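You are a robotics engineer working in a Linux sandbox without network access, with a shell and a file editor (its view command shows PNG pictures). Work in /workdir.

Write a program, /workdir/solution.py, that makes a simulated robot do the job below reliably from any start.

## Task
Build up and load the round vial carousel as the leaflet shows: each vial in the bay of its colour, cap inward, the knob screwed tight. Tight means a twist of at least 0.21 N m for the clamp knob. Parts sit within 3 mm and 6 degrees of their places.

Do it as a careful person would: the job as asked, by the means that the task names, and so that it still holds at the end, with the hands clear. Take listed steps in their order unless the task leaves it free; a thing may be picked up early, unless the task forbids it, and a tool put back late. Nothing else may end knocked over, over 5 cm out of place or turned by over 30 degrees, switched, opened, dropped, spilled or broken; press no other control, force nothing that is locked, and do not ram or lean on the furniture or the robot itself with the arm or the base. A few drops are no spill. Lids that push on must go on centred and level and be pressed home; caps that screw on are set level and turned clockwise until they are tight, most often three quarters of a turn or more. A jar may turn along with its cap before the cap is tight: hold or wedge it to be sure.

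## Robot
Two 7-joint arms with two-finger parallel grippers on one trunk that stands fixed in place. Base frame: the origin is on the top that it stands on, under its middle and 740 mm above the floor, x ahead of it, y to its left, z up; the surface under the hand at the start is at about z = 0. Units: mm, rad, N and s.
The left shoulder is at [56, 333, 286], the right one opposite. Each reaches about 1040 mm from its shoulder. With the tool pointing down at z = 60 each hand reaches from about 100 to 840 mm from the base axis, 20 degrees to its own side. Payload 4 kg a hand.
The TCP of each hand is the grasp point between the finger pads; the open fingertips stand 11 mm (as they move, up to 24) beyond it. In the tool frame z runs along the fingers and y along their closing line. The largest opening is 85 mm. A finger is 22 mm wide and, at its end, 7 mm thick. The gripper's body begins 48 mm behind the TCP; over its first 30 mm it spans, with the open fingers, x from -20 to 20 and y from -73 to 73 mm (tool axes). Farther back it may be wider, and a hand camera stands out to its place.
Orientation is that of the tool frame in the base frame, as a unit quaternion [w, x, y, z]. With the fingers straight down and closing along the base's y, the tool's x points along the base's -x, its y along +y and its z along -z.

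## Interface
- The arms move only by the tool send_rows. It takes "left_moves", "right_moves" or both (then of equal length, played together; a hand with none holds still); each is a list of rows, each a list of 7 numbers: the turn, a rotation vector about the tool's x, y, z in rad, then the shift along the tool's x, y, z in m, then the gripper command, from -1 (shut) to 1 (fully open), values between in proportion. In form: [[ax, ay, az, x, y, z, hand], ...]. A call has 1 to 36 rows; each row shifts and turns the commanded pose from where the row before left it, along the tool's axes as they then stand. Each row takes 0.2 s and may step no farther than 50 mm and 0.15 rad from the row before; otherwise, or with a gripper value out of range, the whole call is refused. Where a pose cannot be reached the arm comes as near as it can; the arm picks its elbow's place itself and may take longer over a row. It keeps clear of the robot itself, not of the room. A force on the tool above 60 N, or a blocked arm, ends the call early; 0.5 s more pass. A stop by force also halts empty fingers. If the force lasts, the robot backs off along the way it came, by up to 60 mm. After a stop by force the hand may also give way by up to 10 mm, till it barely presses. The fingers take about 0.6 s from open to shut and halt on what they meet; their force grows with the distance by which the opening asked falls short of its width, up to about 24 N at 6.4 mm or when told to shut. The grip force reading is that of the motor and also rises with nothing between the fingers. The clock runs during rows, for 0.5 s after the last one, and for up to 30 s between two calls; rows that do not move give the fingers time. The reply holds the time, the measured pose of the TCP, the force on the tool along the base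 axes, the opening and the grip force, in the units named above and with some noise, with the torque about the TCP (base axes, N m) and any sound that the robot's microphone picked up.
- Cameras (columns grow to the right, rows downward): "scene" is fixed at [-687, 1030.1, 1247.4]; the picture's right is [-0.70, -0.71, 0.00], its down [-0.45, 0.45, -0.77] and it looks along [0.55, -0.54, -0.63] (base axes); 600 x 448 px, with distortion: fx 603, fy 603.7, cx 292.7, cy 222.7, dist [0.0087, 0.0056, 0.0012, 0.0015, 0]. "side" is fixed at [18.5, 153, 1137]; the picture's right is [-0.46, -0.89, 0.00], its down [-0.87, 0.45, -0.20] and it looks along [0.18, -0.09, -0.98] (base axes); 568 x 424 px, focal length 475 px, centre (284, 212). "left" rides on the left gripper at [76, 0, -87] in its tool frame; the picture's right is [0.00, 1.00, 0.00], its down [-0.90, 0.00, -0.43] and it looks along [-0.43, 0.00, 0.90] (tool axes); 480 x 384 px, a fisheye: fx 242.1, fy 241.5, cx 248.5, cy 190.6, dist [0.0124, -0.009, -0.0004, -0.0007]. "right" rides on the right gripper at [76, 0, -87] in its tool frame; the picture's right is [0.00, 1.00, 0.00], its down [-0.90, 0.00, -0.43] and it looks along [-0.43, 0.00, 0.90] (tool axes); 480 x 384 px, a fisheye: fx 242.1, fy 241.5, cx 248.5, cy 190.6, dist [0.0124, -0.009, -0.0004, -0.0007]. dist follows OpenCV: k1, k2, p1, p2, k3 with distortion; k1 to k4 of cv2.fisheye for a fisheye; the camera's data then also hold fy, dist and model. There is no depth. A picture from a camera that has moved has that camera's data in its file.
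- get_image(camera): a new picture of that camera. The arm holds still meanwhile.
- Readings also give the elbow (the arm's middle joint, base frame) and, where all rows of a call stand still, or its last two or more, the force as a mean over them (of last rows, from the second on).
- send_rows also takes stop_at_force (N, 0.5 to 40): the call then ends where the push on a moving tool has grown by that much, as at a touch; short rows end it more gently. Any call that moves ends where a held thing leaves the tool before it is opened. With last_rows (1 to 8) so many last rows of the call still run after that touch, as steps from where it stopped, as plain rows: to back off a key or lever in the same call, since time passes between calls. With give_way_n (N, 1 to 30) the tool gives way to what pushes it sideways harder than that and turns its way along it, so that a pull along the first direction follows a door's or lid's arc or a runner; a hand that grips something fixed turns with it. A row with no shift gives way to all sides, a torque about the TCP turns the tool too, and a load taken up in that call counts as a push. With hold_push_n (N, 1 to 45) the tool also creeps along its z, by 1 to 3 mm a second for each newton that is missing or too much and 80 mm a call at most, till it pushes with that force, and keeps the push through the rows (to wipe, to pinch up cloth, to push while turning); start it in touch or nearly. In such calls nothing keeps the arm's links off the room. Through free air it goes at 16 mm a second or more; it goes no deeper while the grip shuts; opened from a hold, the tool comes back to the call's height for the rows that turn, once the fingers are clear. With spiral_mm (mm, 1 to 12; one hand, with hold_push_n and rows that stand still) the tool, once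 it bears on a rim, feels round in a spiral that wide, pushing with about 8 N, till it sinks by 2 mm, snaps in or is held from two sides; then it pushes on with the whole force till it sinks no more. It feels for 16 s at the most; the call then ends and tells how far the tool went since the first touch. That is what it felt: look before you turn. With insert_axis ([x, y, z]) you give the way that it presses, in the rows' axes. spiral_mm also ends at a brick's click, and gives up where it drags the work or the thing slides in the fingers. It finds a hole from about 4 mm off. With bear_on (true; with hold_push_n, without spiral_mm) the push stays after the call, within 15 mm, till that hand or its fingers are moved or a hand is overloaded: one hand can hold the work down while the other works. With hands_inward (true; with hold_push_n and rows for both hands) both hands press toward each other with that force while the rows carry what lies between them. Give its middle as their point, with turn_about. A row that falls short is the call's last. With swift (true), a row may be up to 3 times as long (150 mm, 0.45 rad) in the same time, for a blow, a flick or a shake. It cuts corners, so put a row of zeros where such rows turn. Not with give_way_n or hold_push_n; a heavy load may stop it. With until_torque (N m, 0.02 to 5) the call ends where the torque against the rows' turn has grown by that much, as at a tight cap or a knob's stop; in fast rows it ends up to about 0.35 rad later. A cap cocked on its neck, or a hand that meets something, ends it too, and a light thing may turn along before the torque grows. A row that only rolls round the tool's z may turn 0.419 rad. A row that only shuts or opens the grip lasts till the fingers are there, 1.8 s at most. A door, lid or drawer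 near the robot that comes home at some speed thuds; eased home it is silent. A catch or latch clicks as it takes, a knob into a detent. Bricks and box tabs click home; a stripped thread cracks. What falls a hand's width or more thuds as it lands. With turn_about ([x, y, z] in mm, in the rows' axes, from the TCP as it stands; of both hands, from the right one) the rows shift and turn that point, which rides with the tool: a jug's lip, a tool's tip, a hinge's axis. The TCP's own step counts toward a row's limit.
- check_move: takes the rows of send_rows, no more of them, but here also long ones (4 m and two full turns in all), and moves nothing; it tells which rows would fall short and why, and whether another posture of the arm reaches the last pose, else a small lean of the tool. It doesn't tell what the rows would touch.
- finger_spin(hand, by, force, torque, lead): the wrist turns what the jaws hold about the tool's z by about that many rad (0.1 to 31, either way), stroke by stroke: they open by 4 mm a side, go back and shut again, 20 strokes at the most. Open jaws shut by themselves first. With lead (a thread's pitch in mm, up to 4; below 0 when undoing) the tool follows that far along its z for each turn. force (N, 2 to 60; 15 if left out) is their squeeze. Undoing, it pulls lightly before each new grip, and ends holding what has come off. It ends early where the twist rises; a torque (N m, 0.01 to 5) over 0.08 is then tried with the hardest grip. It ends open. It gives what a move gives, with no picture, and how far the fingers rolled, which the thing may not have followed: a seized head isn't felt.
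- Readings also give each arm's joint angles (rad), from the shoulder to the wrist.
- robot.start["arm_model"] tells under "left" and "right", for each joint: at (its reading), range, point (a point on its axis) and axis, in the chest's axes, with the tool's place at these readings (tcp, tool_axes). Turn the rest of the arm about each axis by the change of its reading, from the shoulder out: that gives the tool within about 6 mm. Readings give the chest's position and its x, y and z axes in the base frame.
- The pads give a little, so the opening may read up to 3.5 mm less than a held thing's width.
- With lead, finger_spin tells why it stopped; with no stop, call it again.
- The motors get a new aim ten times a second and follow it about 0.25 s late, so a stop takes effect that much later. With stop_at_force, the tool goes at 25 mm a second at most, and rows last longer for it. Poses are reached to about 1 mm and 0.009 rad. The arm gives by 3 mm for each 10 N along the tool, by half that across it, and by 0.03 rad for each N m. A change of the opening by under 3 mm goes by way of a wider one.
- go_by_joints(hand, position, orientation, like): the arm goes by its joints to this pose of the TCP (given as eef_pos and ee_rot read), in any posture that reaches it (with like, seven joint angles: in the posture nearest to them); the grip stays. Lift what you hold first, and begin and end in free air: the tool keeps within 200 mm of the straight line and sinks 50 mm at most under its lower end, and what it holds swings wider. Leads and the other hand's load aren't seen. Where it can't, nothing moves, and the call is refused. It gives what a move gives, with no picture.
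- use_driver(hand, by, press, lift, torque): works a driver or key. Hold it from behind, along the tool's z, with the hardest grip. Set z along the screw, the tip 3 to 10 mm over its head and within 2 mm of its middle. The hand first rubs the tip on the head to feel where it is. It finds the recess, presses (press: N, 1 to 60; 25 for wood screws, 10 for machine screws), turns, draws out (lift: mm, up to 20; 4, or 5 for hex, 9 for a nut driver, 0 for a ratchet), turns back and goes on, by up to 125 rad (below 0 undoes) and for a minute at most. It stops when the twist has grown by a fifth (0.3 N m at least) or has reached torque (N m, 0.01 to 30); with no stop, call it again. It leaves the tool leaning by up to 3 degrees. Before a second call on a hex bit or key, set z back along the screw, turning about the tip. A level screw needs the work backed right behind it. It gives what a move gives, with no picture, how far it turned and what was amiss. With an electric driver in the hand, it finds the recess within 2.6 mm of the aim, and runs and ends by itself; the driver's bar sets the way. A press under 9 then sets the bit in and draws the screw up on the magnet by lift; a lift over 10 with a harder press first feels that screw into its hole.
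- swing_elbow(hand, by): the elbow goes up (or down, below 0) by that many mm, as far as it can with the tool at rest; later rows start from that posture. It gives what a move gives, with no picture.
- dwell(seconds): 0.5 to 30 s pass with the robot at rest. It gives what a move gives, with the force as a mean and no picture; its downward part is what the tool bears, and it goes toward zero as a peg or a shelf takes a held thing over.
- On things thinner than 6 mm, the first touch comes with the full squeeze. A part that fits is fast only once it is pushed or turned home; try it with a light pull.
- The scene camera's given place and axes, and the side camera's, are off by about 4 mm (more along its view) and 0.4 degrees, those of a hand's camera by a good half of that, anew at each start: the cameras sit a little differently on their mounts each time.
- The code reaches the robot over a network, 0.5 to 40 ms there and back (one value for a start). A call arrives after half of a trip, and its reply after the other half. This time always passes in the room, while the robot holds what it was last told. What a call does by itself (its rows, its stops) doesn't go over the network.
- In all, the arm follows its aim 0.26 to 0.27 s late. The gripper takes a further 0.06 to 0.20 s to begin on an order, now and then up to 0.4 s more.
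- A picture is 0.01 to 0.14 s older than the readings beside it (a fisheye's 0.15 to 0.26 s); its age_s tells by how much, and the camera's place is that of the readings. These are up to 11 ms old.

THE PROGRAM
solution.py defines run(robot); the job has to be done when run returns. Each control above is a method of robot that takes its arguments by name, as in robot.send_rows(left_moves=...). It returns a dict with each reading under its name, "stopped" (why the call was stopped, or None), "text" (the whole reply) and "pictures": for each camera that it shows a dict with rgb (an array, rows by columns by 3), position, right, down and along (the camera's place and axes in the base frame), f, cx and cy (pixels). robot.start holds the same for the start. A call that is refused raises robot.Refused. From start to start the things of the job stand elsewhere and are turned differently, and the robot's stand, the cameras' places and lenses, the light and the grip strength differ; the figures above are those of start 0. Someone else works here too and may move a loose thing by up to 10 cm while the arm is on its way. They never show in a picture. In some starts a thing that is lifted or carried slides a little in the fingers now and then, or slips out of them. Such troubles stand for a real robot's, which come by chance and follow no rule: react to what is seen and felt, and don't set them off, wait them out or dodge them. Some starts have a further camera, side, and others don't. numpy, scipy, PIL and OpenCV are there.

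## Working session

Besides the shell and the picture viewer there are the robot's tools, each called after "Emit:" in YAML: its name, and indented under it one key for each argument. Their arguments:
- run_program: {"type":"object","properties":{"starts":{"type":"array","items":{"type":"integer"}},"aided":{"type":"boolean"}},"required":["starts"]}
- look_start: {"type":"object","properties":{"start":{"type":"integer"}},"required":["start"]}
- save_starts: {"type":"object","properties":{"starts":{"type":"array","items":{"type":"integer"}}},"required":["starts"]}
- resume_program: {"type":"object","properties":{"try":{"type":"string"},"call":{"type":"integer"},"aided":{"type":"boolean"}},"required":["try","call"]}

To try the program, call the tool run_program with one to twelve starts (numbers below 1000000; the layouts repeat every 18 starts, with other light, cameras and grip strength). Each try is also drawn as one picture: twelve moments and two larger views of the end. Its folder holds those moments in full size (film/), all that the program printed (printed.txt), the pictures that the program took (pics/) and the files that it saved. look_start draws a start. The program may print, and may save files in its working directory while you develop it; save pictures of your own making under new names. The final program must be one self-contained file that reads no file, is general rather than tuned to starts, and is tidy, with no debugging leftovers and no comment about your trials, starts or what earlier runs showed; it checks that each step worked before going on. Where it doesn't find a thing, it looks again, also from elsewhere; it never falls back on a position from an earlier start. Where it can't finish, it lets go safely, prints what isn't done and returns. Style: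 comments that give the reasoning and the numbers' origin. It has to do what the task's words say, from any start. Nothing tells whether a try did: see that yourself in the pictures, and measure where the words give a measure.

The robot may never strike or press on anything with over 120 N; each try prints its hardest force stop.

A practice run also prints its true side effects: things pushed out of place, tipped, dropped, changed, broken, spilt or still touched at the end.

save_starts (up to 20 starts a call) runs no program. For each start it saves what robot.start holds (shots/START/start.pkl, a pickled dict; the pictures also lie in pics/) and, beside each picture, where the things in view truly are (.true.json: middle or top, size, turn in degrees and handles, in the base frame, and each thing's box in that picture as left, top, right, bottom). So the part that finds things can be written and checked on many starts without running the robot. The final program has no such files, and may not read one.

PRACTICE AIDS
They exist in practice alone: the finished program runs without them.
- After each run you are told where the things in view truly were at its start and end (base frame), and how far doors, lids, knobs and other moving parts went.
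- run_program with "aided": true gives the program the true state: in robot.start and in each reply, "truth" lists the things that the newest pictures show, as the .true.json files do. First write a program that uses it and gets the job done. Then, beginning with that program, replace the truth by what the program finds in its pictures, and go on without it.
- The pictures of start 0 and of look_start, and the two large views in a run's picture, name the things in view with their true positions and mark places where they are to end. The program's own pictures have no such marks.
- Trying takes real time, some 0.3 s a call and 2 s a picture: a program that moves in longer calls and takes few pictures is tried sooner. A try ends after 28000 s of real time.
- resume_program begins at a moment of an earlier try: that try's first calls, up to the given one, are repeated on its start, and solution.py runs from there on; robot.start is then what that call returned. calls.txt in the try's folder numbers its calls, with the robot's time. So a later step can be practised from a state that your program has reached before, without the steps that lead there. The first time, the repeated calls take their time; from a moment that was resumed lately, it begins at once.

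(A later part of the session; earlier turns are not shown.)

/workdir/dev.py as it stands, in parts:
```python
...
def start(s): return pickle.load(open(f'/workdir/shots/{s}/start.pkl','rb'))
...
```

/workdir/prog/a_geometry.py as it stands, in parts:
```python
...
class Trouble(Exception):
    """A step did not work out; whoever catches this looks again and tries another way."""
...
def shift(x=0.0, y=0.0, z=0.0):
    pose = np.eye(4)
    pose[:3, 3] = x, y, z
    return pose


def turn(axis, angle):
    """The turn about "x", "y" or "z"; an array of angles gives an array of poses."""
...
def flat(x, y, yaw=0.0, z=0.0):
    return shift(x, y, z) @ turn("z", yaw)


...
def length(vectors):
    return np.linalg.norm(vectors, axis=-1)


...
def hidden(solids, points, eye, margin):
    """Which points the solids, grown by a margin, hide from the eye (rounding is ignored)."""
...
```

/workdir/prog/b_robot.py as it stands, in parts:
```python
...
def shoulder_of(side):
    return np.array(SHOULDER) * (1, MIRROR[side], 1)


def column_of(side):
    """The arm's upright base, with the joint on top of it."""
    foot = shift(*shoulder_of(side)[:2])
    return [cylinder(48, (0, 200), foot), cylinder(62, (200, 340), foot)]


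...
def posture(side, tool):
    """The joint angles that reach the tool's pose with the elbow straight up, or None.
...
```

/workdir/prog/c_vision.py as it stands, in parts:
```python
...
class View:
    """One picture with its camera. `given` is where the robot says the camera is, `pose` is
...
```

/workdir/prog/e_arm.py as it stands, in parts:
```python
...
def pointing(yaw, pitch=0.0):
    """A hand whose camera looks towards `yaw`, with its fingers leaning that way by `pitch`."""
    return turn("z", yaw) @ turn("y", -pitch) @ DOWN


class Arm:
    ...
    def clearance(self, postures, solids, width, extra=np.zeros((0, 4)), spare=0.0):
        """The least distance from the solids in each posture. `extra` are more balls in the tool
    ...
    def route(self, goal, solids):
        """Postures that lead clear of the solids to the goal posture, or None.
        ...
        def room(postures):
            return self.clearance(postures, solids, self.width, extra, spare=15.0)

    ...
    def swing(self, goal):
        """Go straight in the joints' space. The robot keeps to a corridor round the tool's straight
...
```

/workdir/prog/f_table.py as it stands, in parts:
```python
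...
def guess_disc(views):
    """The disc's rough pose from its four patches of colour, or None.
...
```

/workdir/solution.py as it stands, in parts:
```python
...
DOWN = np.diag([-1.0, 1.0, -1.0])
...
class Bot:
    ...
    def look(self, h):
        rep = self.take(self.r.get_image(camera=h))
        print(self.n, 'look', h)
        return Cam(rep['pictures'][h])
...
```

```bash
cd /workdir; cat prog/c_vision.py prog/d_kit.py
```

```text
# ---------------------------------------------------------------------------------------------
# Pictures, and fitting the edges of a known shape to them
# ---------------------------------------------------------------------------------------------

# The kit's four colours as (log red/green, log blue/green), in the bays' anticlockwise order.
COLOURS = {"purple": (0.47, 0.62), "teal": (-0.82, 0.0), "pink": (0.58, 0.21), "orange": (0.67, -0.82)}


def sample(image, pixels):
    """The image's values at an array of (column, row), interpolated."""
    places = pixels.astype(np.float32).reshape(-1, pixels.shape[-2], 2)
    values = cv2.remap(image, places, None, cv2.INTER_LINEAR, borderMode=cv2.BORDER_REPLICATE)
    return values.reshape(pixels.shape[:-1] + image.shape[2:])


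class View:
    """One picture with its camera. `given` is where the robot says the camera is, `pose` is
    that corrected by the calibration, and `blocks` are the solids of the hand that carries it."""

    def __init__(self, picture, mount=np.eye(4), blocks=()):
        self.given = np.eye(4)
        self.given[:3] = np.array([picture[k] for k in ("right", "down", "along", "position")]).T
        self.pose = self.given @ mount
        self.blocks = list(blocks)
        self.focal = np.array([picture["f"], picture.get("fy", picture["f"])])
        self.middle = np.array([picture["cx"], picture["cy"]])
        self.fisheye = picture.get("model") == "fisheye"
        self.bend = picture.get("dist", (0, 0, 0, 0))
        self.image = cv2.GaussianBlur(np.asarray(picture["rgb"], np.float32), (0, 0), 0.6)
        logs = np.log(self.image + 8)  # the 8 keeps the grain in dark places small
        self.light = logs[..., 1].copy()
        self.tint = cv2.GaussianBlur(logs[..., ::2] - logs[..., 1:2], (0, 0), 0.6)

    @property
    def eye(self):
        return self.pose[:3, 3]

    def project(self, points):
        local = (points - self.eye) @ self.pose[:3, :3]
        off = length(local[..., :2]) + 1e-9
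        if self.fisheye:
            angle, terms = np.arctan2(off, local[..., 2]), self.bend[:4]
        else:  # the fixed cameras serve only for a first guess, so two terms are enough
            angle, terms = np.minimum(off / np.maximum(local[..., 2], 1), 2), self.bend[:2]
        radius = angle * np.polyval([*terms[::-1], 1], angle ** 2)
        return self.middle + self.focal * local[..., :2] * (radius / off)[..., None]

    def shows(self, pixels):
        """Which pixels lie in the picture, and in a fisheye's circle of about one radian."""
        inside = ((pixels > 3) & (pixels < np.array(self.image.shape[1::-1]) - 4)).all(-1)
        return inside & (length(pixels - self.middle) < self.focal[0]) if self.fisheye else inside

    def sees(self, points, solids=(), margin=1.0):
        flat_list = points.reshape(-1, 3)
        behind = hidden(self.blocks + list(solids), flat_list, self.eye, margin)
        return self.shows(self.project(points)) & ~behind.reshape(points.shape[:-1])

    def colour(self, name):
        """How well each pixel matches one of the kit's colours, from 0 to 1. The nearest two of
        them are 0.42 apart, and the cameras' casts move them by about 0.05."""
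        return np.clip((0.32 - length(self.tint - np.float32(COLOURS[name]))) / 0.12, 0, 1)

    def edges(self, points, tangents, reach):
        """The strongest edge within `reach` pixels across each point of an outline: where it
        is, the outline's normal in the picture, and whether there was one."""
        pixels = self.project(points)
        along = self.project(points + 0.5 * tangents) - pixels
        along /= length(along)[:, None] + 1e-9
        across = along[:, ::-1] * (-1, 1)
        steps = np.arange(-reach - 0.75, reach + 0.76, 0.25)
        line = pixels[:, None] + across[:, None] * steps[:, None]
        profile = sum(sample(self.image, line + k * along[:, None]) for k in (-1, 0, 1)) / 3
        slope = length(profile[:, 4:] - profile[:, :-4])
        top = slope.argmax(1)
        row, at = np.arange(len(top)), np.clip(top, 1, slope.shape[1] - 2)
        before, peak, after = (slope[row, at + k] for k in (-1, 0, 1))
        offset = steps[at + 2] + (before - after) / 8 / np.minimum(before - 2 * peak + after, -1e-6)
        # The grain makes slopes of up to 4 grey levels a pixel, and more in bright places.
        found = (top == at) & (peak > 4 + 0.02 * profile.mean((1, 2)))
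        return pixels + across * offset[:, None], across, found

    def edge_field(self, blur):
        """The strength and the direction of the picture's edges, as a vector of twice their
        angle: that way it does not matter which side is the brighter."""
        logs = cv2.GaussianBlur(np.log(self.image + 20), (0, 0), blur)
        slope = np.gradient(logs, axis=1) + 1j * np.gradient(logs, axis=0)
        field = (slope ** 2).sum(-1)
        strength = np.sqrt(np.abs(field)) + 1e-6
        field /= strength * (strength + 0.06 / blur)  # any clear edge counts about the same
        return np.dstack([field.real, field.imag]).astype(np.float32)


def edge(start, end, normal, other=None, smooth=False, spacing=3.0):
    """Points along an edge, as rows of (point, tangent, the two faces' normals, smooth). A smooth
    edge shows only as an outline. Corners are left out, since they blur."""
    start, end = np.array(start, float), np.array(end, float)
    size = length(end - start)
    tangent, inset = (end - start) / size, min(1.2, size / 2)
    count = max(1, round((size - 2 * inset) / spacing))
    other = normal if other is None else other
    return [np.r_[start + tangent * (inset + (size - 2 * inset) * (k + 0.5) / count),
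                  tangent, normal, other, smooth] for k in range(count)]


def marking(corners, z, spacing=3.0):
    """The outline of a patch or a hole in a face that looks up."""
    return [row for a, b in zip(corners, corners[1:] + corners[:1])
            for row in edge((*a, z), (*b, z), (0, 0, 1), spacing=spacing)]


def prism(corners, low, high, smooth=False, spacing=3.0, ends=(0, 1)):
    """The edges of an upright prism whose corners are given anticlockwise."""
    rows, ring = [], np.array(corners, float)
    sides = np.roll(ring, -1, 0) - ring
    normals = np.c_[sides[:, 1], -sides[:, 0], np.zeros(len(ring))] / length(sides)[:, None]
    for k, (a, b) in enumerate(zip(ring, ring + sides)):
        for end in ends:
            z = (low, high)[end]
            rows += edge((*a, z), (*b, z), normals[k], (0, 0, 2 * end - 1), spacing=spacing)
        rows += edge((*a, low), (*a, high), normals[k], normals[k - 1], smooth, spacing)
    return rows


def rectangle(x, y):
    return [(x[0], y[0]), (x[1], y[0]), (x[1], y[1]), (x[0], y[1])]


def circle(radius, count=24):
    return [(radius * math.cos(a), radius * math.sin(a)) for a in np.arange(count) * 2 * PI / count]


def rounded_square(half, radius):
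    return [((half - radius) * sx + radius * math.cos(a), (half - radius) * sy + radius * math.sin(a))
            for k, (sx, sy) in enumerate(((1, 1), (-1, 1), (-1, -1), (1, -1)))
            for a in (k + np.array([0, 0.5, 1])) * PI / 2]


def placed(pose, rows):
    """Rows of edge points, moved by a pose."""
    rows = np.array(rows)
    directions = [rows[:, k:k + 3] @ pose[:3, :3].T for k in (3, 6, 9)]
    return np.c_[carry(pose, rows[:, :3]), np.hstack(directions), rows[:, 12]]


def facing(rows, eye):
    """Which edge points can be seen from the eye, as far as their own faces go."""
    sight = eye - rows[:, :3]
    one, two = ((rows[:, k:k + 3] * sight).sum(1) > 0 for k in (6, 9))
    end_on = np.abs((rows[:, 3:6] * sight).sum(1)) > 0.96 * length(sight)
    return np.where(rows[:, 12] > 0, one != two, one | two) & ~end_on


def visible(rows, pose, view, solids=()):
    """Those of a shape's edge points that the view shows when the shape has this pose."""
    there = placed(pose, rows)
    return rows[facing(there, view.eye) & view.sees(there[:, :3], solids)]


def match(rows, pose, view, reach):
    """The points of a shape that have an edge of the picture nearby, with that edge."""
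    if not len(rows):
        return np.zeros((0, 3)), np.zeros((0, 2)), np.zeros((0, 2))
    there = placed(pose, rows)
    pixels, across, found = view.edges(there[:, :3], there[:, 3:6], reach)
    return rows[found, :3], pixels[found], across[found]


def misfit(matched, pose, view):
    points, pixels, across = matched
    return ((view.project(carry(pose, points)) - pixels) * across).sum(1)


def search(rows, pose, views, span, step, yaws=(0.0,)):
    """The pose, within `span` of the given one and turned by one of `yaws` about the upright,
    whose edges lie best on the views' edges; and how well, from 0 to 1."""
    ticks = np.arange(-round(span / step), round(span / step) + 1) * step
    offsets = np.array([(x, y, 0) for x in ticks for y in ticks])
    turned = [shift(*pose[:3, 3]) @ turn("z", yaw) @ shift(*-pose[:3, 3]) @ pose for yaw in yaws]
    totals, counts = np.zeros((len(yaws), len(offsets))), np.full((len(yaws), 1), 5.0)
    for view in views:
        pixel = length(pose[:3, 3] - view.eye) / view.focal[0]
        field = view.edge_field(max(0.7, 0.6 * step / pixel))
        for k, guess in enumerate(turned):
            there = placed(guess, rows)
            there = there[facing(there, view.eye) & view.sees(there[:, :3])]
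            there = there[::len(there) // 250 + 1]
            if len(there):
                along = view.project(there[:, :3] + there[:, 3:6]) - view.project(there[:, :3])
                angle = 2 * np.arctan2(along[:, 0], -along[:, 1])
                values = sample(field, view.project(there[:, :3] + offsets[:, None]))
                totals[k] += (values * np.c_[np.cos(angle), np.sin(angle)]).sum((1, 2))
                counts[k] += len(there)
    k, best = np.unravel_index((totals / counts).argmax(), totals.shape)
    return shift(*offsets[best]) @ turned[k], (totals / counts)[k, best]


ON_TABLE = (3.0, 3.0, 0, 0, 0, 0.1)  # a thing at rest can only shift sideways and turn


def refine(rows, pose, views, solids=(), slack=ON_TABLE, axes=None):
    """Fit a pose that is right to about two pixels. `slack` tells how far it may plausibly be off
    in each shift and turn, along `axes` (else the base frame's) and about the shape's origin.
    Gives the pose, the share of visible points that lie on an edge, and their number."""
    slack = np.array(slack, float)
    free = slack > 0
    frame = shift(*pose[:3, 3])
    if axes is not None:
        frame[:3, :3] = axes[:3, :3]
    rest = inverse(frame) @ pose
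    shown = [visible(rows, pose, view, solids) for view in views]

    def posed(change):
        vector = np.zeros(6)
        vector[free] = change * slack[free]
        return frame @ twist(vector) @ rest

    def misfits(change):
        guess = posed(change)
        return np.concatenate([misfit(m, guess, v) for m, v in zip(matches, views)] + [0.3 * change])

    change = np.zeros(free.sum())
    for reach in (2.0, 1.25, 1.25):
        matches = [match(r, posed(change), view, reach) for r, view in zip(shown, views)]
        change = least_squares(misfits, change, loss="cauchy", f_scale=0.4, xtol=1e-4, diff_step=None).x
    count = sum(len(r) for r in shown)
    near = (np.abs(misfits(change)[:-len(change)]) < 0.8).sum()
    return posed(change), near / max(count, 1), count


# ---------------------------------------------------------------------------------------------
# The kit
# ---------------------------------------------------------------------------------------------

# The disc's frame has its origin on the table under the post and its x along the purple bay.
DISC_TOP, POCKET_FLOOR, DISC_RADIUS = 31.1, 21.1, 145.0
DENT_AT = 106.7  # four finger dents, 50 x 26, lie between the bays
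BAYS = {name: turn("z", k * PI / 2) for k, name in enumerate(COLOURS)}


def disc_edges():
    """The strips of colour, which are flat and so look alike from all sides; and all edges."""
    strips = marking(rectangle((63, 121), (16, 28)), DISC_TOP, 4)
    strips += marking(rectangle((63, 121), (-28, -16)), DISC_TOP, 4)
    pockets = marking(rectangle((59, 121), (-12.9, 12.9)), DISC_TOP, 5)
    pockets += marking(rectangle((123.6, 136.3), (-26.3, 26.3)), DISC_TOP, 5)
    end = [(12, -13), (21.2, -9.2), (25, 0), (21.2, 9.2), (12, 13)]
    dent = placed(turn("z", PI / 4) @ shift(DENT_AT),
                  marking(end + [(-x, -y) for x, y in end], DISC_TOP, 4))
    strips = np.vstack([placed(bay, strips) for bay in BAYS.values()])
    others = [placed(bay, rows) for bay in BAYS.values() for rows in (pockets, dent)]
    return strips, np.vstack([strips, *others, marking(circle(DISC_RADIUS, 160), DISC_TOP)])


DISC_STRIPS, DISC_EDGES = disc_edges()
DISC_SOLID = cylinder(DISC_RADIUS, (0, DISC_TOP))
POST_SOLID = box((-8, 8), (-8, 8), (DISC_TOP, 79.5))
```

```bash
cd /workdir; cat prog/e_arm.py prog/f_table.py; cat dev.py; cat truth.py; cat t_disc.py
```

```text
# ---------------------------------------------------------------------------------------------
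# Moving an arm
# ---------------------------------------------------------------------------------------------

def pointing(yaw, pitch=0.0):
    """A hand whose camera looks towards `yaw`, with its fingers leaning that way by `pitch`."""
    return turn("z", yaw) @ turn("y", -pitch) @ DOWN


class Arm:
    """One arm. `readings` is shared by both arms and always holds the newest reply."""

    def __init__(self, robot, side, readings):
        self.robot, self.side, self.readings = robot, side, readings
        self.aim = self.tool       # the commanded pose, which the rows count from
        self.opening = 85.0        # the commanded opening
        self.mount = np.eye(4)     # how the camera truly sits, from where it is said to sit
        self.load = None           # the part in the fingers

    def reading(self, name):
        return self.readings[f"{self.side}_{name}"]

    @property
    def tool(self):
        w, x, y, z = self.reading("ee_rot")
        pose = shift(*self.reading("eef_pos"))
        pose[:3, :3] = Rotation.from_quat([x, y, z, w]).as_matrix()
        return pose

    @property
    def joints(self):
        return np.array(self.reading("joint angles"), float)

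    @property
    def width(self):
        return float(np.clip(self.reading("width"), 0, 85))

    def call(self, name, **arguments):
        try:
            reply = getattr(self.robot, name)(**arguments)
        except self.robot.Refused as refusal:
            raise Trouble(f"{name} was refused: {refusal}") from refusal
        self.readings.update(reply)
        return reply

    def rows_to(self, start, goal, pace):
        """Rows along the straight line, `pace` mm each at most."""
        change = untwist(inverse(start) @ goal)
        count = max(1, math.ceil(length(change[:3]) / pace), math.ceil(length(change[3:]) / 0.12))
        roll = Rotation.from_rotvec(-change[3:] / count)
        step, rows = change[:3] / count / 1000, []
        for _ in range(count):
            rows.append([*(change[3:] / count).tolist(), *step.tolist(), self.opening / 42.5 - 1])
            step = roll.apply(step)
        return rows

    def still(self, count):
        return [[0.0] * 6 + [self.opening / 42.5 - 1] for _ in range(count)]

    def send(self, rows, **options):
        """Play rows, 36 to a call. Gives why they were stopped, or None."""
        for first in range(0, len(rows), 36):
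            moves = {f"{self.side}_moves": rows[first:first + 36]}
            stopped = self.call("send_rows", **moves, **options)["stopped"]
            if stopped:
                self.aim = self.tool
                return stopped
        return None

    def slide(self, *goals, pace=25.0, rest=0, **options):
        """Move in straight lines through the goals. Gives why it was stopped, or None."""
        rows = []
        for goal in goals:
            rows += self.rows_to(self.aim, goal, pace)
            self.aim = goal
        return self.send(rows + self.still(rest), **options)

    def settle(self, goal, within):
        """A move ends up to 3 mm off, and the readings show it; small steps take most of it up."""
        for _ in range(3):
            error = goal @ inverse(self.tool)
            off = goal[:3, 3] - self.tool[:3, 3]
            if length(off[:2]) < within and abs(yaw_of(error)) < 0.007:
                return
            aim = turn("z", 0.7 * yaw_of(error)) @ self.aim
            aim[:3, 3] = self.aim[:3, 3] + 0.8 * off
            self.slide(aim)

    def set_opening(self, opening):
        """The second row lets the fingers arrive even when the gripper is slow to begin."""
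        self.opening = float(np.clip(opening, 0, 85))
        self.send(self.still(3))

    def reaches(self, *goals):
        """Whether the robot, which also keeps clear of itself, can slide through the goals."""
        rows = [row for a, b in zip((self.aim, *goals), goals) for row in self.rows_to(a, b, 30)]
        return "fall short" not in self.call("check_move", **{f"{self.side}_moves": rows})["text"]

    def look(self):
        """A picture from the hand. Every move ends with half a second of rest, which is more
        than the picture's age."""
        picture = self.call("get_image", camera=self.side)["pictures"][self.side]
        return View(picture, self.mount, moved(self.tool, hand_solids(self.width)))

    def solids(self):
        """This arm as an obstacle for the other one."""
        balls = hand_balls(self.width)
        balls = balls[balls[:, 3] > 10]
        places = np.r_[carry(self.tool, balls[:, :3]), arm_balls(self.side, self.joints)]
        radii = np.r_[balls[:, 3] + 8, np.full(len(places) - len(balls), ARM_RADIUS)]
        return column_of(self.side) + [cylinder(r, (-r, r), shift(*p)) for p, r in zip(places, radii)]

    def clearance(self, postures, solids, width, extra=np.zeros((0, 4)), spare=0.0):
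        """The least distance from the solids in each posture. `extra` are more balls in the tool
        frame, and `spare` is added to the size of the fingers and of those."""
        postures = np.atleast_2d(postures)
        balls = np.r_[hand_balls(width), extra]
        radii = balls[:, 3] + np.where(balls[:, 3] < 10, spare, spare / 3)
        places = carry(forward(self.side, postures)[2], balls[:, :3])
        hand = distance_to(solids + column_of(self.side), places) - radii
        links = distance_to(solids, arm_balls(self.side, postures)) - ARM_RADIUS
        return np.minimum(hand.min(-1), links.min(-1))

    def route(self, goal, solids):
        """Postures that lead clear of the solids to the goal posture, or None.

        The arm goes straight in its joints' space. If that is blocked it rises at one end or
        both, and then also goes by way of a place at a comfortable reach.
        """
        start = self.joints
        extra = np.zeros((0, 4)) if self.load is None else self.load.balls(inverse(self.tool))

        def room(postures):
            return self.clearance(postures, solids, self.width, extra, spare=15.0)

        # The arm may start or end nearer to something than the spare; it then gets no nearer.
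        least = min(0.0, room(np.array([start, goal])).min() - 2.0)

        def free(a, b):
            return room(np.linspace(a, b, 2 + int(np.abs(b - a).max() / 0.05))).min() >= least

        def variants(joints):
            tool = forward(self.side, joints)[2]
            out = tool[:3, 3] - shoulder_of(self.side)
            heading = math.atan2(out[1], out[0])
            easy = shift(*shoulder_of(self.side)[:2]) @ flat(0, 0, heading) @ shift(330)
            poses = [shift(z=rise) @ tool for rise in (60, 130)]
            poses += [shift(*easy[:2, 3], z) @ pointing(yaw_of(tool @ DOWN)) for z in (170, 280)]
            return [joints] + [q for q in (posture(self.side, p) for p in poses) if q is not None]

        firsts = [q for q in variants(start) if free(start, q)]
        lasts = [q for q in variants(goal) if free(q, goal)]
        ways = [[start, a, b, goal] for a in firsts for b in lasts]
        for way in sorted(ways, key=lambda way: length(np.diff(way, axis=0)).sum()):
            if free(way[1], way[2]):
                return [b for a, b in zip(way, way[1:]) if a is not b]
        return None

    def swing(self, goal):
        """Go straight in the joints' space. The robot keeps to a corridor round the tool's straight
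        line, so a wide swing is made in halves, each of which it takes as planned."""
        tools = forward(self.side, np.linspace(self.joints, goal, 9))[2]
        path = tools[:, :3, 3]
        if (length(path - np.linspace(path[0], path[-1], 9)).max() > 120
                or path[:, 2].min() < min(path[0, 2], path[-1, 2]) - 30):
            self.swing((self.joints + goal) / 2)
            self.swing(goal)
            return
        x, y, z, w = Rotation.from_matrix(tools[-1, :3, :3]).as_quat().tolist()
        stopped = self.call("go_by_joints", hand=self.side, position=path[-1].tolist(),
                            orientation=[w, x, y, z], like=goal.tolist())["stopped"]
        self.aim = tools[-1]
        if stopped or length(self.tool[:3, 3] - path[-1]) > 10:
            self.aim = self.tool
            raise Trouble(f"the {self.side} arm did not arrive: {stopped}")


# ---------------------------------------------------------------------------------------------
# What stands on the table
# ---------------------------------------------------------------------------------------------

class Plan:
    """A level grid over part of the table, for looking at pictures from straight above."""

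    def __init__(self, x, y, step):
        self.corner, self.step = np.array([x[0], y[0]], float), step
        self.xy = np.stack(np.meshgrid(np.arange(*x, step), np.arange(*y, step), indexing="ij"), -1)

    def at(self, z):
        return np.dstack([self.xy, np.full(self.xy.shape[:2], z)])

    def place(self, index):
        return self.corner + self.step * np.array(np.unravel_index(index, self.xy.shape[:2]))


def guess_disc(views):
    """The disc's rough pose from its four patches of colour, or None.

    Each bay is 60 mm square, 91 mm from the middle and about 80 % colour. The vials and the
    leaflet's drawings have the same colours but are much smaller.
    """
    plan = Plan((0, 750), (-700, 900), 3.0)
    points, patches = plan.at(DISC_TOP), []
    for name in COLOURS:
        seen = [sample(v.colour(name), v.project(points)) * v.shows(v.project(points)) for v in views]
        patches.append(cv2.blur(np.max(seen, 0).astype(np.float32), (19, 19)))
    best, pose = 1.0, None  # more than one whole bay has to be seen
    for yaw in np.arange(0, 2 * PI, PI / 45):
        offsets = [91 / plan.step * (turn("z", yaw) @ bay)[:2, 0] for bay in BAYS.values()]
        score = sum(cv2.warpAffine(patch, np.float32([[1, 0, -y], [0, 1, -x]]), patch.shape[::-1])
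                    for patch, (x, y) in zip(patches, offsets))
        if score.max() > best:
            best, pose = score.max(), flat(*plan.place(score.argmax()), yaw)
    return pose


def calibrate(views, disc):
    """How a hand's camera truly sits, and where that arm then finds the disc.

    A wrong mount shifts the disc differently in each view as the hand turns, so views from
    several sides tell the two apart. The mount is known to about 2.5 mm and 0.005 rad.
    """
    found = []
    for view in views:
        pose, _ = search(DISC_EDGES, disc, [view], 14, 1.5, np.arange(-3, 4) * 0.012)
        pose, share, count = refine(DISC_STRIPS, pose, [view], slack=(3, 3, 3, 0, 0, 0.1))
        if share > 0.6 and count > 60:
            found.append((view, visible(DISC_STRIPS, pose, view), pose))
    if len(found) < 2:
        raise Trouble("the disc is in too few pictures")
    matches = [match(rows, pose, view, 1.25) for view, rows, pose in found]
    scale = np.array([2.5, 2.5, 2.5, 0.005, 0.005, 0.005, 3.0, 3.0, 0.02])

    def unpack(change):
        values = change * scale
        return twist(values[:6]), shift(*values[6:8]) @ disc @ turn("z", values[8])

    def misfits(change):
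        mount, pose = unpack(change)
        for view in views:
            view.pose = view.given @ mount
        return np.concatenate([misfit(m, pose, view) for m, (view, _, _) in zip(matches, found)]
                              + [0.8 * change[:6], 0.1 * change[6:]])

    change = least_squares(misfits, np.zeros(9), loss="soft_l1", f_scale=0.3).x
    misfits(change)
    matches = [match(rows, unpack(change)[1], view, 1.25) for view, rows, _ in found]
    change = least_squares(misfits, change, loss="cauchy", f_scale=0.4).x
    misfits(change)
    return unpack(change)


import sys,pickle,json,glob,os
sys.path.insert(0,'/workdir/src')
from base import *
def start(s): return pickle.load(open(f'/workdir/shots/{s}/start.pkl','rb'))
def load(png):
    d=json.load(open(png[:-4]+'.json')); d['rgb']=cv2.imread(png)[:,:,::-1].copy(); return Cam(d)
def save(name,rgb,z=1):
    if z!=1: rgb=cv2.resize(rgb,None,fx=z,fy=z,interpolation=cv2.INTER_CUBIC)
    cv2.imwrite('/workdir/tmp/'+name+'.png',np.ascontiguousarray(rgb[:,:,::-1]) if rgb.ndim==3 else rgb)
def ortho(c,cx,cy,z,w,h,res,yaw=0):
    # picture up = +x, picture left = +y
    u,v=np.meshgrid((np.arange(int(w/res))-w/res/2)*res,(np.arange(int(h/res))-h/res/2)*res)
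    P=np.stack([-v,-u,0*u],-1)@rz(yaw).T+np.array([cx,cy,z])
    uv=c.project(P).astype(np.float32)
    return cv2.remap(c.rgb,uv[...,0],uv[...,1],cv2.INTER_CUBIC)
def grid(im,cx,cy,res,step=10,col=(255,255,0)):
    im=im.copy(); h,w=im.shape[:2]
    for k in range(-40,41):
        u=int(round(w/2-k*step/res)); v=int(round(h/2-k*step/res))
        if 0<=u<w: cv2.line(im,(u,0),(u,10),col,1); cv2.putText(im,str(k*step),(u-10,22),0,0.35,col,1)
        if 0<=v<h: cv2.line(im,(0,v),(10,v),col,1); cv2.putText(im,str(k*step),(12,v+4),0,0.35,col,1)
    return im
def mont(ims,z=1.8,nc=2):
    ims=[cv2.resize(i,None,fx=z,fy=z,interpolation=cv2.INTER_CUBIC) if z!=1 else i for i in ims]
    while len(ims)%nc: ims.append(ims[0]*0)
    return np.vstack([np.hstack(ims[i:i+nc]) for i in range(0,len(ims),nc)])
def pics(run,cam='*'):
    d=glob.glob(f'/workdir/runs/{run:03d}_*')[0] if isinstance(run,int) else run
    return [f for f in sorted(glob.glob(f'{d}/pics/*_{cam}.png')) if not os.path.basename(f).startswith('000')]
import json,glob,numpy as np
def things(s):
    out={}
    for f in glob.glob(f'shots/{s}/pics/*.true.json'):
        for t in json.load(open(f))['things']:
            out[(t['name'],tuple(t['centre']))]=t
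    return list(out.values())
if __name__=='__main__':
  for s in range(18):
    T=things(s)
    fins=sorted([t for t in T if t['name']=='bay fin'],key=lambda t:t['centre'][0])
    print(s,'fins',len(fins),fins[0]['centre'][:2],fins[-1]['centre'][:2],fins[0]['yaw'],'| stops',[(int(t['centre'][0]),int(t['centre'][1]),int(t['yaw'])) for t in T if t['name']=='end stop'])
    print('    ',[(t['name'][:4],int(t['centre'][0]),int(t['centre'][1]),int(t['yaw'])) for t in T if 'vial' in t['name']], set(t['name'] for t in T if 'vial' not in t['name'] and t['name'] not in('bay fin','end stop')))
import glob,pickle,time
exec(''.join(open(f).read() for f in sorted(glob.glob('prog/[a-f]_*.py'))))
for s in range(18):
    st=pickle.load(open(f'shots/{s}/start.pkl','rb')); t=time.time()
    V={k:View(p) for k,p in st['pictures'].items()}
    d=guess_disc(list(V.values())); d2=guess_disc([v for k,v in V.items() if k!='side'])
    print(s,np.round([*d[:2,3],yaw_of(d)],2),None if d2 is None else np.round([*d2[:2,3],yaw_of(d2)],2),round(time.time()-t,1))
```

```bash
cd /workdir; python3 truth.py; cat shots/0/pics/000_side.true.json | head -60; ls shots/0/pics
```

```text
0 fins 8 [232.0, 361.0] [470.0, 358.0] -91.0 | stops [(159, 86, 151), (330, 270, 22), (583, 383, 68), (144, 258, 120)]
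     [('oran', 272, -244, 156), ('purp', 179, -202, -24), ('teal', 318, -264, 156), ('pink', 225, -222, -24)] set()
1 fins 8 [233.0, 356.0] [471.0, 356.0] -90.0 | stops [(114, 207, -8), (319, 252, -26), (542, 356, 28), (373, 255, -16)]
     [('oran', 302, -273, -176), ('purp', 200, -279, 4), ('teal', 352, -269, -176), ('pink', 250, -276, 4)] set()
2 fins 8 [233.0, 437.0] [471.0, 447.0] -88.0 | stops [(544, 451, -161), (398, 345, 84), (133, 422, -117), (495, 355, -82)]
     [('oran', 271, -145, 161), ('purp', 174, -111, -19), ('teal', 318, -162, 161), ('pink', 221, -128, -19)] set()
3 fins 8 [233.0, 406.0] [471.0, 406.0] -90.0 | stops [(83, 63, -48), (44, 198, 113), (617, 399, -92), (452, 311, -119)]
     [('oran', 337, -190, 170), ('purp', 237, -172, -10), ('teal', 386, -199, 170), ('pink', 286, -181, -10)] set()
4 fins 8 [207.0, 358.0] [445.0, 354.0] -91.0 | stops [(83, 95, -157), (402, 259, -70), (157, 158, 62), (475, 265, 156)]
     [('oran', 300, -262, -162), ('purp', 203, -293, 18), ('teal', 348, -247, -162), ('pink', 250, -278, 18)] set()
5 fins 8 [205.0, 345.0] [443.0, 337.0] -92.0 | stops [(162, 134, -6), (564, 325, 42), (451, 232, -91), (534, 277, -89)]
     [('oran', 341, -221, -172), ('purp', 240, -235, 8), ('teal', 391, -215, -172), ('pink', 289, -228, 8)] set()
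6 fins 8 [235.0, 355.0] [473.0, 350.0] -91.0 | stops [(266, 251, 32), (345, 252, 142), (146, 87, -108), (463, 249, -51)]
     [('oran', 335, -267, -176), ('purp', 233, -274, 4), ('teal', 385, -264, -176), ('pink', 283, -271, 4)] set()
7 fins 8 [233.0, 456.0] [471.0, 456.0] -90.0 | stops [(161, 363, 168), (152, 251, 146), (105, 426, 126), (555, 451, 30)]
     [('oran', 290, -63, -172), ('purp', 189, -78, 8), ('teal', 339, -56, -172), ('pink', 238, -71, 8)] set()
8 fins 8 [233.0, 356.0] [471.0, 356.0] -90.0 | stops [(125, 23, 14), (273, 246, 62), (140, 216, 78), (462, 274, -82)]
     [('oran', 333, -205, -180), ('purp', 231, -206, 1), ('teal', 383, -205, -180), ('pink', 281, -206, 1)] set()
9 fins 8 [233.0, 356.0] [471.0, 356.0] -90.0 | stops [(208, 255, 24), (115, 109, -50), (268, 241, -69), (377, 259, -157)]
     [('oran', 273, -220, -179), ('purp', 171, -221, 1), ('teal', 323, -219, -179), ('pink', 221, -221, 1)] set()
10 fins 8 [233.0, 456.0] [471.0, 456.0] -90.0 | stops [(171, 218, 144), (158, 434, 60), (421, 362, -167), (566, 461, 123)]
     [('oran', 274, -171, -165), ('purp', 176, -197, 15), ('teal', 323, -158, -165), ('pink', 224, -184, 15)] set()
11 fins 8 [232.0, 552.0] [470.0, 552.0] -90.0 | stops [(429, 465, -41), (152, 376, 2), (81, 459, -149), (583, 542, -159)]
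     [('oran', 340, -13, -168), ('purp', 240, -35, 12), ('teal', 389, -3, -168), ('pink', 289, -24, 12)] set()
12 fins 8 [220.0, 737.0] [458.0, 727.0] -92.0 | stops [(84, 757, 42), (184, 451, -177), (163, 615, 180), (226, 654, 95)]
     [('oran', 245, 124, 165), ('purp', 146, 150, -15), ('teal', 293, 111, 165), ('pink', 195, 137, -15)] set()
13 fins 8 [196.0, 355.0] [434.0, 359.0] -89.0 | stops [(165, 259, -25), (438, 246, 127), (379, 251, 31), (495, 319, -90)]
     [('oran', 274, -274, 161), ('purp', 177, -241, -19), ('teal', 321, -291, 161), ('pink', 224, -257, -19)] set()
14 fins 8 [233.0, 356.0] [471.0, 356.0] -90.0 | stops [(211, 249, 100), (91, 98, 123), (353, 275, -102), (577, 380, -151)]
     [('oran', 267, -281, 171), ('purp', 166, -266, -8), ('teal', 316, -288, 171), ('pink', 215, -273, -8)] set()
15 fins 8 [233.0, 456.0] [471.0, 456.0] -90.0 | stops [(157, 404, 104), (134, 197, -132), (309, 352, -117), (423, 378, 68)]
     [('oran', 255, -154, -158), ('purp', 160, -192, 22), ('teal', 302, -135, -158), ('pink', 207, -173, 22)] set()
16 fins 8 [233.0, 356.0] [471.0, 356.0] -90.0 | stops [(136, 189, 129), (551, 366, 144), (366, 266, 60), (450, 290, -91)]
     [('oran', 317, -271, -180), ('purp', 215, -272, 0), ('teal', 367, -271, -180), ('pink', 265, -272, 0)] set()
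17 fins 8 [238.0, 351.0] [476.0, 342.0] -92.0 | stops [(153, -24, -153), (289, 245, -137), (433, 248, -67), (586, 375, 130)]
     [('oran', 270, -177, 157), ('purp', 176, -137, -23), ('teal', 316, -196, 157), ('pink', 222, -156, -23)] set()
{"time_s": 0.0, "things": [{"name": "bay fin", "centre": [232.0, 361.0, 22.0], "size": [72.0, 3.0, 34.0], "yaw": -91.0, "tilt": 0, "foot_top_z": [5.0, 39.0], "box": [147, 266, 177, 281]}, {"name": "bay fin", "centre": [266.0, 360.0, 22.0], "size": [72.0, 3.0, 34.0], "yaw": -91.0, "tilt": 0, "foot_top_z": [5.0, 39.0], "box": [141, 252, 171, 268]}, {"name": "bay fin", "centre": [300.0, 360.0, 22.0], "size": [72.0, 3.0, 34.0], "yaw": -91.0, "tilt": 0, "foot_top_z": [5.0, 39.0], "box": [136, 239, 165, 256]}, {"name": "bay fin", "centre": [334.0, 360.0, 22.0], "size": [72.0, 3.0, 34.0], "yaw": -91.0, "tilt": 0, "foot_top_z": [5.0, 39.0], "box": [130, 227, 160, 243]}, {"name": "bay fin", "centre": [368.0, 359.0, 22.0], "size": [72.0, 3.0, 34.0], "yaw": -91.0, "tilt": 0, "foot_top_z": [5.0, 39.0], "box": [124, 214, 154, 230]}, {"name": "bay fin", "centre": [402.0, 359.0, 22.0], "size": [72.0, 3.0, 34.0], "yaw": -91.0, "tilt": 0, "foot_top_z": [5.0, 39.0], "box": [119, 201, 148, 218]}, {"name": "bay fin", "centre": [436.0, 358.0, 22.0], "size": [72.0, 3.0, 34.0], "yaw": -91.0, "tilt": 0, "foot_top_z": [5.0, 39.0], "box": [113, 189, 143, 206]}, {"name": "bay fin", "centre": [470.0, 358.0, 22.0], "size": [72.0, 3.0, 34.0], "yaw": -91.0, "tilt": 0, "foot_top_z": [5.0, 39.0], "box": [108, 177, 137, 193]}, {"name": "end stop", "centre": [159.0, 86.0, 17.0], "size": [12.0, 52.0, 33.0], "yaw": 151.0, "tilt": 0, "foot_top_z": [0.0, 33.0], "box": [269, 244, 292, 251]}, {"name": "end stop", "centre": [330.0, 270.0, 17.0], "size": [12.0, 52.0, 33.0], "yaw":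 22.0, "tilt": 0, "foot_top_z": [0.0, 33.0], "box": [169, 209, 190, 230]}, {"name": "end stop", "centre": [583.0, 383.0, 17.0], "size": [12.0, 52.0, 33.0], "yaw": 68.0, "tilt": 0, "foot_top_z": [0.0, 33.0], "box": [91, 141, 100, 163]}, {"name": "end stop", "centre": [144.0, 258.0, 17.0], "size": [12.0, 52.0, 33.0], "yaw": 120.0, "tilt": 0, "foot_top_z": [0.0, 33.0], "box": [207, 278, 229, 295]}, {"name": "orange cap vial", "centre": [272.0, -244.0, 27.0], "size": [30.0, 30.0, 60.0], "yaw": 156.0, "tilt": 90, "foot_top_z": [11.0, 43.0], "box": [365, 138, 392, 151]}, {"name": "purple cap vial", "centre": [179.0, -202.0, 27.0], "size": [30.0, 30.0, 60.0], "yaw": -24.0, "tilt": 90, "foot_top_z": [11.0, 43.0], "box": [369, 178, 396, 191]}, {"name": "teal cap vial", "centre": [318.0, -264.0, 27.0], "size": [30.0, 30.0, 60.0], "yaw": 156.0, "tilt": 90, "foot_top_z": [11.0, 43.0], "box": [363, 119, 389, 132]}, {"name": "pink cap vial", "centre": [225.0, -222.0, 27.0], "size": [30.0, 30.0, 60.0], "yaw": -24.0, "tilt": 90, "foot_top_z": [11.0, 43.0], "box": [367, 158, 394, 172]}]}000_left.json
000_left.png
000_left.true.json
000_right.json
000_right.png
000_right.true.json
000_scene.json
000_scene.png
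000_scene.true.json
000_side.json
000_side.png
000_side.true.json
```

View /workdir/start0/pics/000_scene.png

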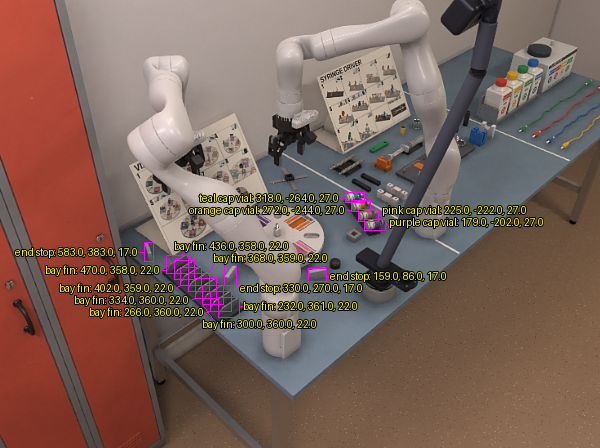

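View /workdir/start0/pics/000_side.png

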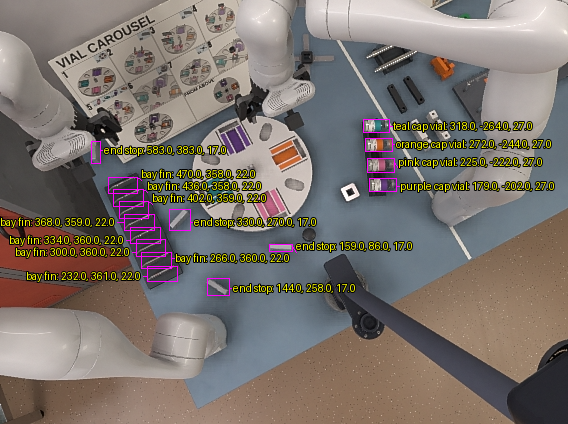

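```bash
cd /workdir; ls -la src; for f in $(ls src/*.py | grep -v base.py | tail -6); do echo "#### $f"; cat $f; done | head -300
```

```text
total 68
drwxr-xr-x 2 agent agent 4096 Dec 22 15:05 .
drwxr-xr-x 9 agent agent 4096 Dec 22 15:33 ..
-rw-r--r-- 1 agent agent 3137 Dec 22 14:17 base.py
-rw-r--r-- 1 agent agent 1475 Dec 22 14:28 fit0.py
-rw-r--r-- 1 agent agent 2923 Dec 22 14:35 k0.py
-rw-r--r-- 1 agent agent 1168 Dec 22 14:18 p1.py
-rw-r--r-- 1 agent agent 1930 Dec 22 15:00 p10.py
-rw-r--r-- 1 agent agent  703 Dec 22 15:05 p11.py
-rw-r--r-- 1 agent agent 1542 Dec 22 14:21 p2.py
-rw-r--r-- 1 agent agent 1822 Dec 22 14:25 p3.py
-rw-r--r-- 1 agent agent 2080 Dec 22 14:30 p4.py
-rw-r--r-- 1 agent agent 1028 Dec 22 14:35 p5.py
-rw-r--r-- 1 agent agent  431 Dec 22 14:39 p6.py
-rw-r--r-- 1 agent agent  794 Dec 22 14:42 p7.py
-rw-r--r-- 1 agent agent 1011 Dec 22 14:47 p8.py
-rw-r--r-- 1 agent agent  991 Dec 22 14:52 p9.py
-rw-r--r-- 1 agent agent 2425 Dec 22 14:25 probe_lib.py
#### src/p5.py
def run(robot):
    b = Bot(robot)
    jump(b, 'right', [350, -250, 250], tool(0))
    jump(b, 'left', [380, 300, 250], tool(1.57))
    for p, yaw in (([350, 400, 150], 1.57), ([300, 300, 110], 3.14), ([400, 300, 110], 1.57), ([400, 350, 120], 0.6), ([330, 300, 110], 4.7)):
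        jump(b, 'left', p, tool(yaw)); b.go('left', rest=1); b.look('left')
    yaw = math.radians(89.28)
    jump(b, 'left', [368, 359.3, 100], tool(yaw))
    b.go('left', grip=opening(16), rest=3); b.look('left')
    b.go('left', [368, 359.3, 46], step=15, rest=1)
    settle(b, 'left', np.array([368, 359.3, 46]), tool(yaw))
    b.go('left', grip=-1, rest=4); print(b.s['left_grip_force'])
    b.look('left')
    b.go('left', [368, 359.3, 60], step=3, rest=1)
    b.go('left', [368, 359.3, 120], step=30, rest=2); b.look('left')
    jump(b, 'left', [350, 150, 160], tool(0))
    jump(b, 'right', [350, 30, 175], tool(math.pi / 2, 1.12), -0.6)
    b.go('right', rest=2); b.look('right'); b.look('left')
    jump(b, 'right', [350, -250, 250], tool(0))
#### src/p6.py
def run(robot):
    b = Bot(robot); b.grip['left'] = -1
    D = np.array([352.0, 62.4, 0])
    p = D + [-99, 33, 80]
    jump(b, 'left', p + [0, 0, 30], tool(0))
    b.go('left', p, rest=2); b.look('left')
    settle(b, 'left', p, tool(0)); b.go('left', rest=1); b.look('left')
    a = b.aim['left'][0]
    rep = b.go('left', a - [0, 0, 22], step=1, stop_at_force=4)
    print(rep['text'])
    b.go('left', rest=3); b.look('left')
#### src/p7.py
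def run(robot):
    b = Bot(robot); b.grip['left'] = -1
    h = 'left'
    D = np.array([352.0, 62.4, 0])
    p = D + [-99, 33, 76]
    out = []
    for dx, dy in ((0, 0), (0, -1), (0, 1), (0, -1.5), (0, 1.5), (0, -2), (0, 2), (0, 3), (0, -3), (1, 0), (-1, 0), (2, 0), (-2, 0), (3, 0), (-3, 0)):
        b.go(h, np.r_[b.aim[h][0][:2], 78], step=5)
        t = p + [dx, dy, 0]
        b.go(h, t, tool(0), rest=1)
        settle(b, h, t, tool(0), tries=3)
        p0 = b.pose(h)[0]
        rep = b.go(h, b.aim[h][0] - [0, 0, 18], step=1, stop_at_force=4)
        p1, R1 = b.pose(h)
        rep = b.go(h, rest=3)
        out.append((dx, dy, np.round(p0 - p, 1).tolist(), np.round(p1 - p, 1).tolist(), rep['left_mean force'], rep['left_wrist_torque']))
        b.look(h)
    for o in out: print(o)
#### src/p8.py
def run(robot):
    b = Bot(robot); b.grip['left'] = -1
    h = 'left'
    D = np.array([352.0, 62.4, 0])
    p = D + [-99, 33, 73]
    out = []
    for dx, dy, w in ((0, 0, 2), (0, 0.3, 2), (0, -1, 2), (0, 1, 2), (1, 0, 2), (-1, 0, 2), (1, 1, 3), (-1, -1, 3), (0, 2, 3), (0, -2, 3), (2, 0, 3), (-2, 0, 3)):
        b.go(h, np.r_[b.aim[h][0][:2], 78], step=5)
        t = p + [dx, dy, 0]
        b.go(h, t, tool(0), rest=1)
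        p0 = b.pose(h)[0]; t0 = b.s['time']
        rep = b.take(robot.send_rows(left_moves=[[0] * 6 + [-1]] * 4, hold_push_n=8, spiral_mm=w))
        b.resync(h)
        p1, R1 = b.pose(h)
        extra = [l for l in rep['text'].split('\n') if not l.startswith(('left_', 'right_', 'time', 'chest', 'left joints', 'right joints'))]
        out.append((dx, dy, np.round(p0 - p, 1).tolist(), np.round(p1 - p, 1).tolist(), np.round(Rot.from_matrix(R1 @ DOWN.T).as_rotvec(), 3).tolist(), rep['left_ft_force'], round(rep['time'] - t0, 1), extra))
        b.look(h)
    for o in out: print(o)
#### src/p9.py
def view(b, h, cam, yaw, pitch, swivel=0.0):
    R = tool(yaw, pitch); p = np.array(cam, float) - R @ CAM_AT
    jump(b, h, p, R, swivel); b.go(h, rest=1); b.look(h)
def run(robot):
    b = Bot(robot)
    jump(b, 'left', [330, 330, 250], tool(0))
    h = 'right'
    jump(b, h, [330, -130, 200], tool(0))
    for cam, yaw, pitch in (([200, -130, 150], 0, 0), ([200, -190, 150], 1.57, 0), ([157, 10, 150], 0, 0), ([157, -50, 150], 1.57, 0.1),
                            ([353, 63, 230], 0, 0), ([353, -10, 200], 1.57, 0.2), ([565, -205, 150], 1.57, 0), ([490, -205, 140], 0, 0.2), ([250, -230, 170], 1.15, 0), ([250, -230, 170], -0.42, 0)):
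        R = tool(yaw, pitch); p = np.array(cam, float) - R @ CAM_AT
        b.go(h, b.aim[h][0] + [0, 0, 70])
        jump(b, h, p + [0, 0, 70], R)
        b.go(h, p, step=20, rest=3); b.look(h)
    b.go(h, b.aim[h][0] + [0, 0, 100])
    # post from the side
    view(b, h, [353, -60, 130], 1.57, 0.7, -0.4)
    jump(b, h, [330, -130, 200], tool(0))
#### src/probe_lib.py
import pickle
CAM_AT = np.array([76.0, 0, -87.0])
def tool(yaw, pitch=0.0, roll=0.0):
    return rz(yaw) @ ry(-pitch) @ rx(roll) @ DOWN
class Bot:
    def __init__(self, robot):
        self.r = robot; self.s = dict(robot.start); self.grip = {'left': 1.0, 'right': 1.0}
        self.aim = {h: self.pose(h) for h in ('left', 'right')}
        self.n = 0
    def take(self, rep):
        self.s.update(rep); self.n += 1; return rep
    def pose(self, h):
        return np.array(self.s[h + '_eef_pos'], float), quat_to_R(self.s[h + '_ee_rot'])
    def rows(self, h, p0, R0, p1, R1, step=45.0, turn=0.14, grip=None):
        g = self.grip[h] if grip is None else grip
        rv = Rot.from_matrix(R0.T @ R1).as_rotvec()
        n = max(1, math.ceil(np.linalg.norm(p1 - p0) / step), math.ceil(np.linalg.norm(rv) / turn))
        out = []
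        for i in range(n):
            Ri = R0 @ Rot.from_rotvec(rv * i / n).as_matrix()
            out.append([*map(float, rv / n), *map(float, Ri.T @ (p1 - p0) / n / 1000), float(g)])
        return out
    def go(self, h, p=None, R=None, step=45.0, grip=None, rest=0, turn=0.14, tag='', **kw):
        p0, R0 = self.aim[h]; R = R0 if R is None else R; p = p0 if p is None else np.array(p, float)
        if grip is not None: self.grip[h] = grip
        rows = self.rows(h, p0, R0, p, R, step, turn) + [[0] * 6 + [float(self.grip[h])]] * rest
        for i in range(0, len(rows), 36):
            rep = self.take(self.r.send_rows(**{h + '_moves': rows[i:i + 36]}, **kw))
            if rep['stopped']: print('STOPPED', rep['stopped']); break
        p1, R1 = self.pose(h)
        self.aim[h] = (p, R)
        if rep['stopped'] or np.linalg.norm(p1 - p) > 8: self.aim[h] = (p1, R1); print('resync')
        print(self.n, tag, h[0], np.round(p, 1), 'err', np.round(p1 - p, 1), np.round(Rot.from_matrix(R1 @ R.T).as_rotvec(), 3), 'F', rep.get(h + '_mean force', rep[h + '_ft_force']), 'T', rep[h + '_wrist_torque'], 'w', rep[h + '_width'], 't', rep['time'], rep[h + '_joint angles'])
        extra = [l for l in rep['text'].split('\n') if not l.startswith(('left_', 'right_', 'time', 'chest', 'left joints', 'right joints'))]
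        if extra: print('    ', extra)
        return rep
    def look(self, h):
        rep = self.take(self.r.get_image(camera=h))
        print(self.n, 'look', h)
        return Cam(rep['pictures'][h])
    def resync(self, h):
        self.aim[h] = self.pose(h)
```

```bash
cd /workdir; cat > prog/g_cell.py <<'EOF'
# ---------------------------------------------------------------------------------------------
# The two arms over the table
# ---------------------------------------------------------------------------------------------

class Cell:
    def __init__(self, robot):
        readings = dict(robot.start)
        self.arms = {side: Arm(robot, side, readings) for side in MIRROR}
        self.first = [View(p) for p in robot.start["pictures"].values()]
        self.disc = guess_disc(self.first)
        x, y = self.disc[:2, 3]
        self.room = MAST + [box((-2000, 2000), (-2000, 2000), (-100, 0)),
                            box((x + 395, 2000), (-2000, 2000), (0, 2000)),
                            box((420, 2000), (y + 450, 2000), (0, 2000)),
                            box((0, 200), (-2000, 2000), (0, 320), frame=shift(525) @ turn("y", 0.6))]

    def other(self, arm):
        return self.arms["left" if arm.side == "right" else "right"]

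    def obstacles(self, arm):
        return self.room + self.other(arm).solids() + [box((-2000, 2000), (-2000, 2000), (0, 85))]

    def go(self, arm, joints):
        way = arm.route(joints, self.obstacles(arm))
        if way is None:
            raise Trouble(f"the {arm.side} arm has no free way")
        for stop in way:
            arm.swing(stop)

    def park(self, arm):
        heading = MIRROR[arm.side] * PI / 3
        place = shift(*shoulder_of(arm.side)[:2]) @ flat(0, 0, heading) @ shift(290, 0, 260)
        self.go(arm, posture(arm.side, place @ DOWN))

    def viewpoints(self, arm, point, distance, yaws):
        solids, found = self.obstacles(arm), []
        for pitch, yaw in product((0, 0.3, -0.3, 0.6), yaws):
            hand = pointing(yaw, pitch)
            eye = point - distance * hand[:3, :3] @ (-0.2, 0, 0.98)
            joints = posture(arm.side, shift(*eye) @ hand @ shift(*-CAMERA_AT))
            if joints is not None and arm.clearance(joints, solids, arm.width)[0] > 20:
                if not hidden(self.room[:3] + column_of(arm.side), point[None], eye, 10)[0]:
                    found.append((8 * abs(pitch) + length(joints - arm.joints), joints))
        return [joints for _, joints in sorted(found, key=lambda f: f[0])]

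    def look_at(self, arm, point, distance, yaws):
        for joints in self.viewpoints(arm, np.array(point, float), distance, yaws)[:4]:
            try:
                self.go(arm, joints)
                return arm.look()
            except Trouble as trouble:
                print(trouble)
        return None


EOF
cat > prog/z_dev.py <<'EOF'
import pickle, time
def run(robot):
    t0 = time.time()
    cell = Cell(robot)
    x, y = cell.disc[:2, 3]
    out = {'disc': cell.disc}
    for side in ('left', 'right'):
        arm = cell.arms[side]; m = MIRROR[side]
        cell.park(cell.other(arm))
        views = []
        for (dx, dy), dist, yaw in (((0, 0), 240, 0), ((170, 200), 330, 0), ((60, 270), 330, PI / 2), ((0, 0), 240, PI / 2), ((-200, 100), 330, PI), ((-200, 330), 330, PI), ((0,0), 240, PI)):
            v = cell.look_at(arm, (x + dx, y + m * dy, 0), dist, m * yaw + np.array([0, -0.4, 0.4]))
            print(side, dx, dy, None if v is None else np.round(v.eye), round(arm.readings['time']), round(time.time() - t0))
            views.append(None if v is None else (arm.readings['pictures'][side], arm.tool, arm.width))
        out[side] = views
    out['start'] = robot.start['pictures']
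    pickle.dump(out, open('survey.pkl', 'wb'))
EOF
cat > build.sh <<'EOF'
#!/bin/bash
# build.sh [dev file]: concatenate the modules into solution.py
cd /workdir; cat prog/[a-y]_*.py ${1:+$1} > solution.py; python3 -m py_compile solution.py && wc -l solution.py
EOF
chmod +x build.sh; mv prog/z_dev.py src/dev_survey.py; ./build.sh src/dev_survey.py
```

```text
820 solution.py
```

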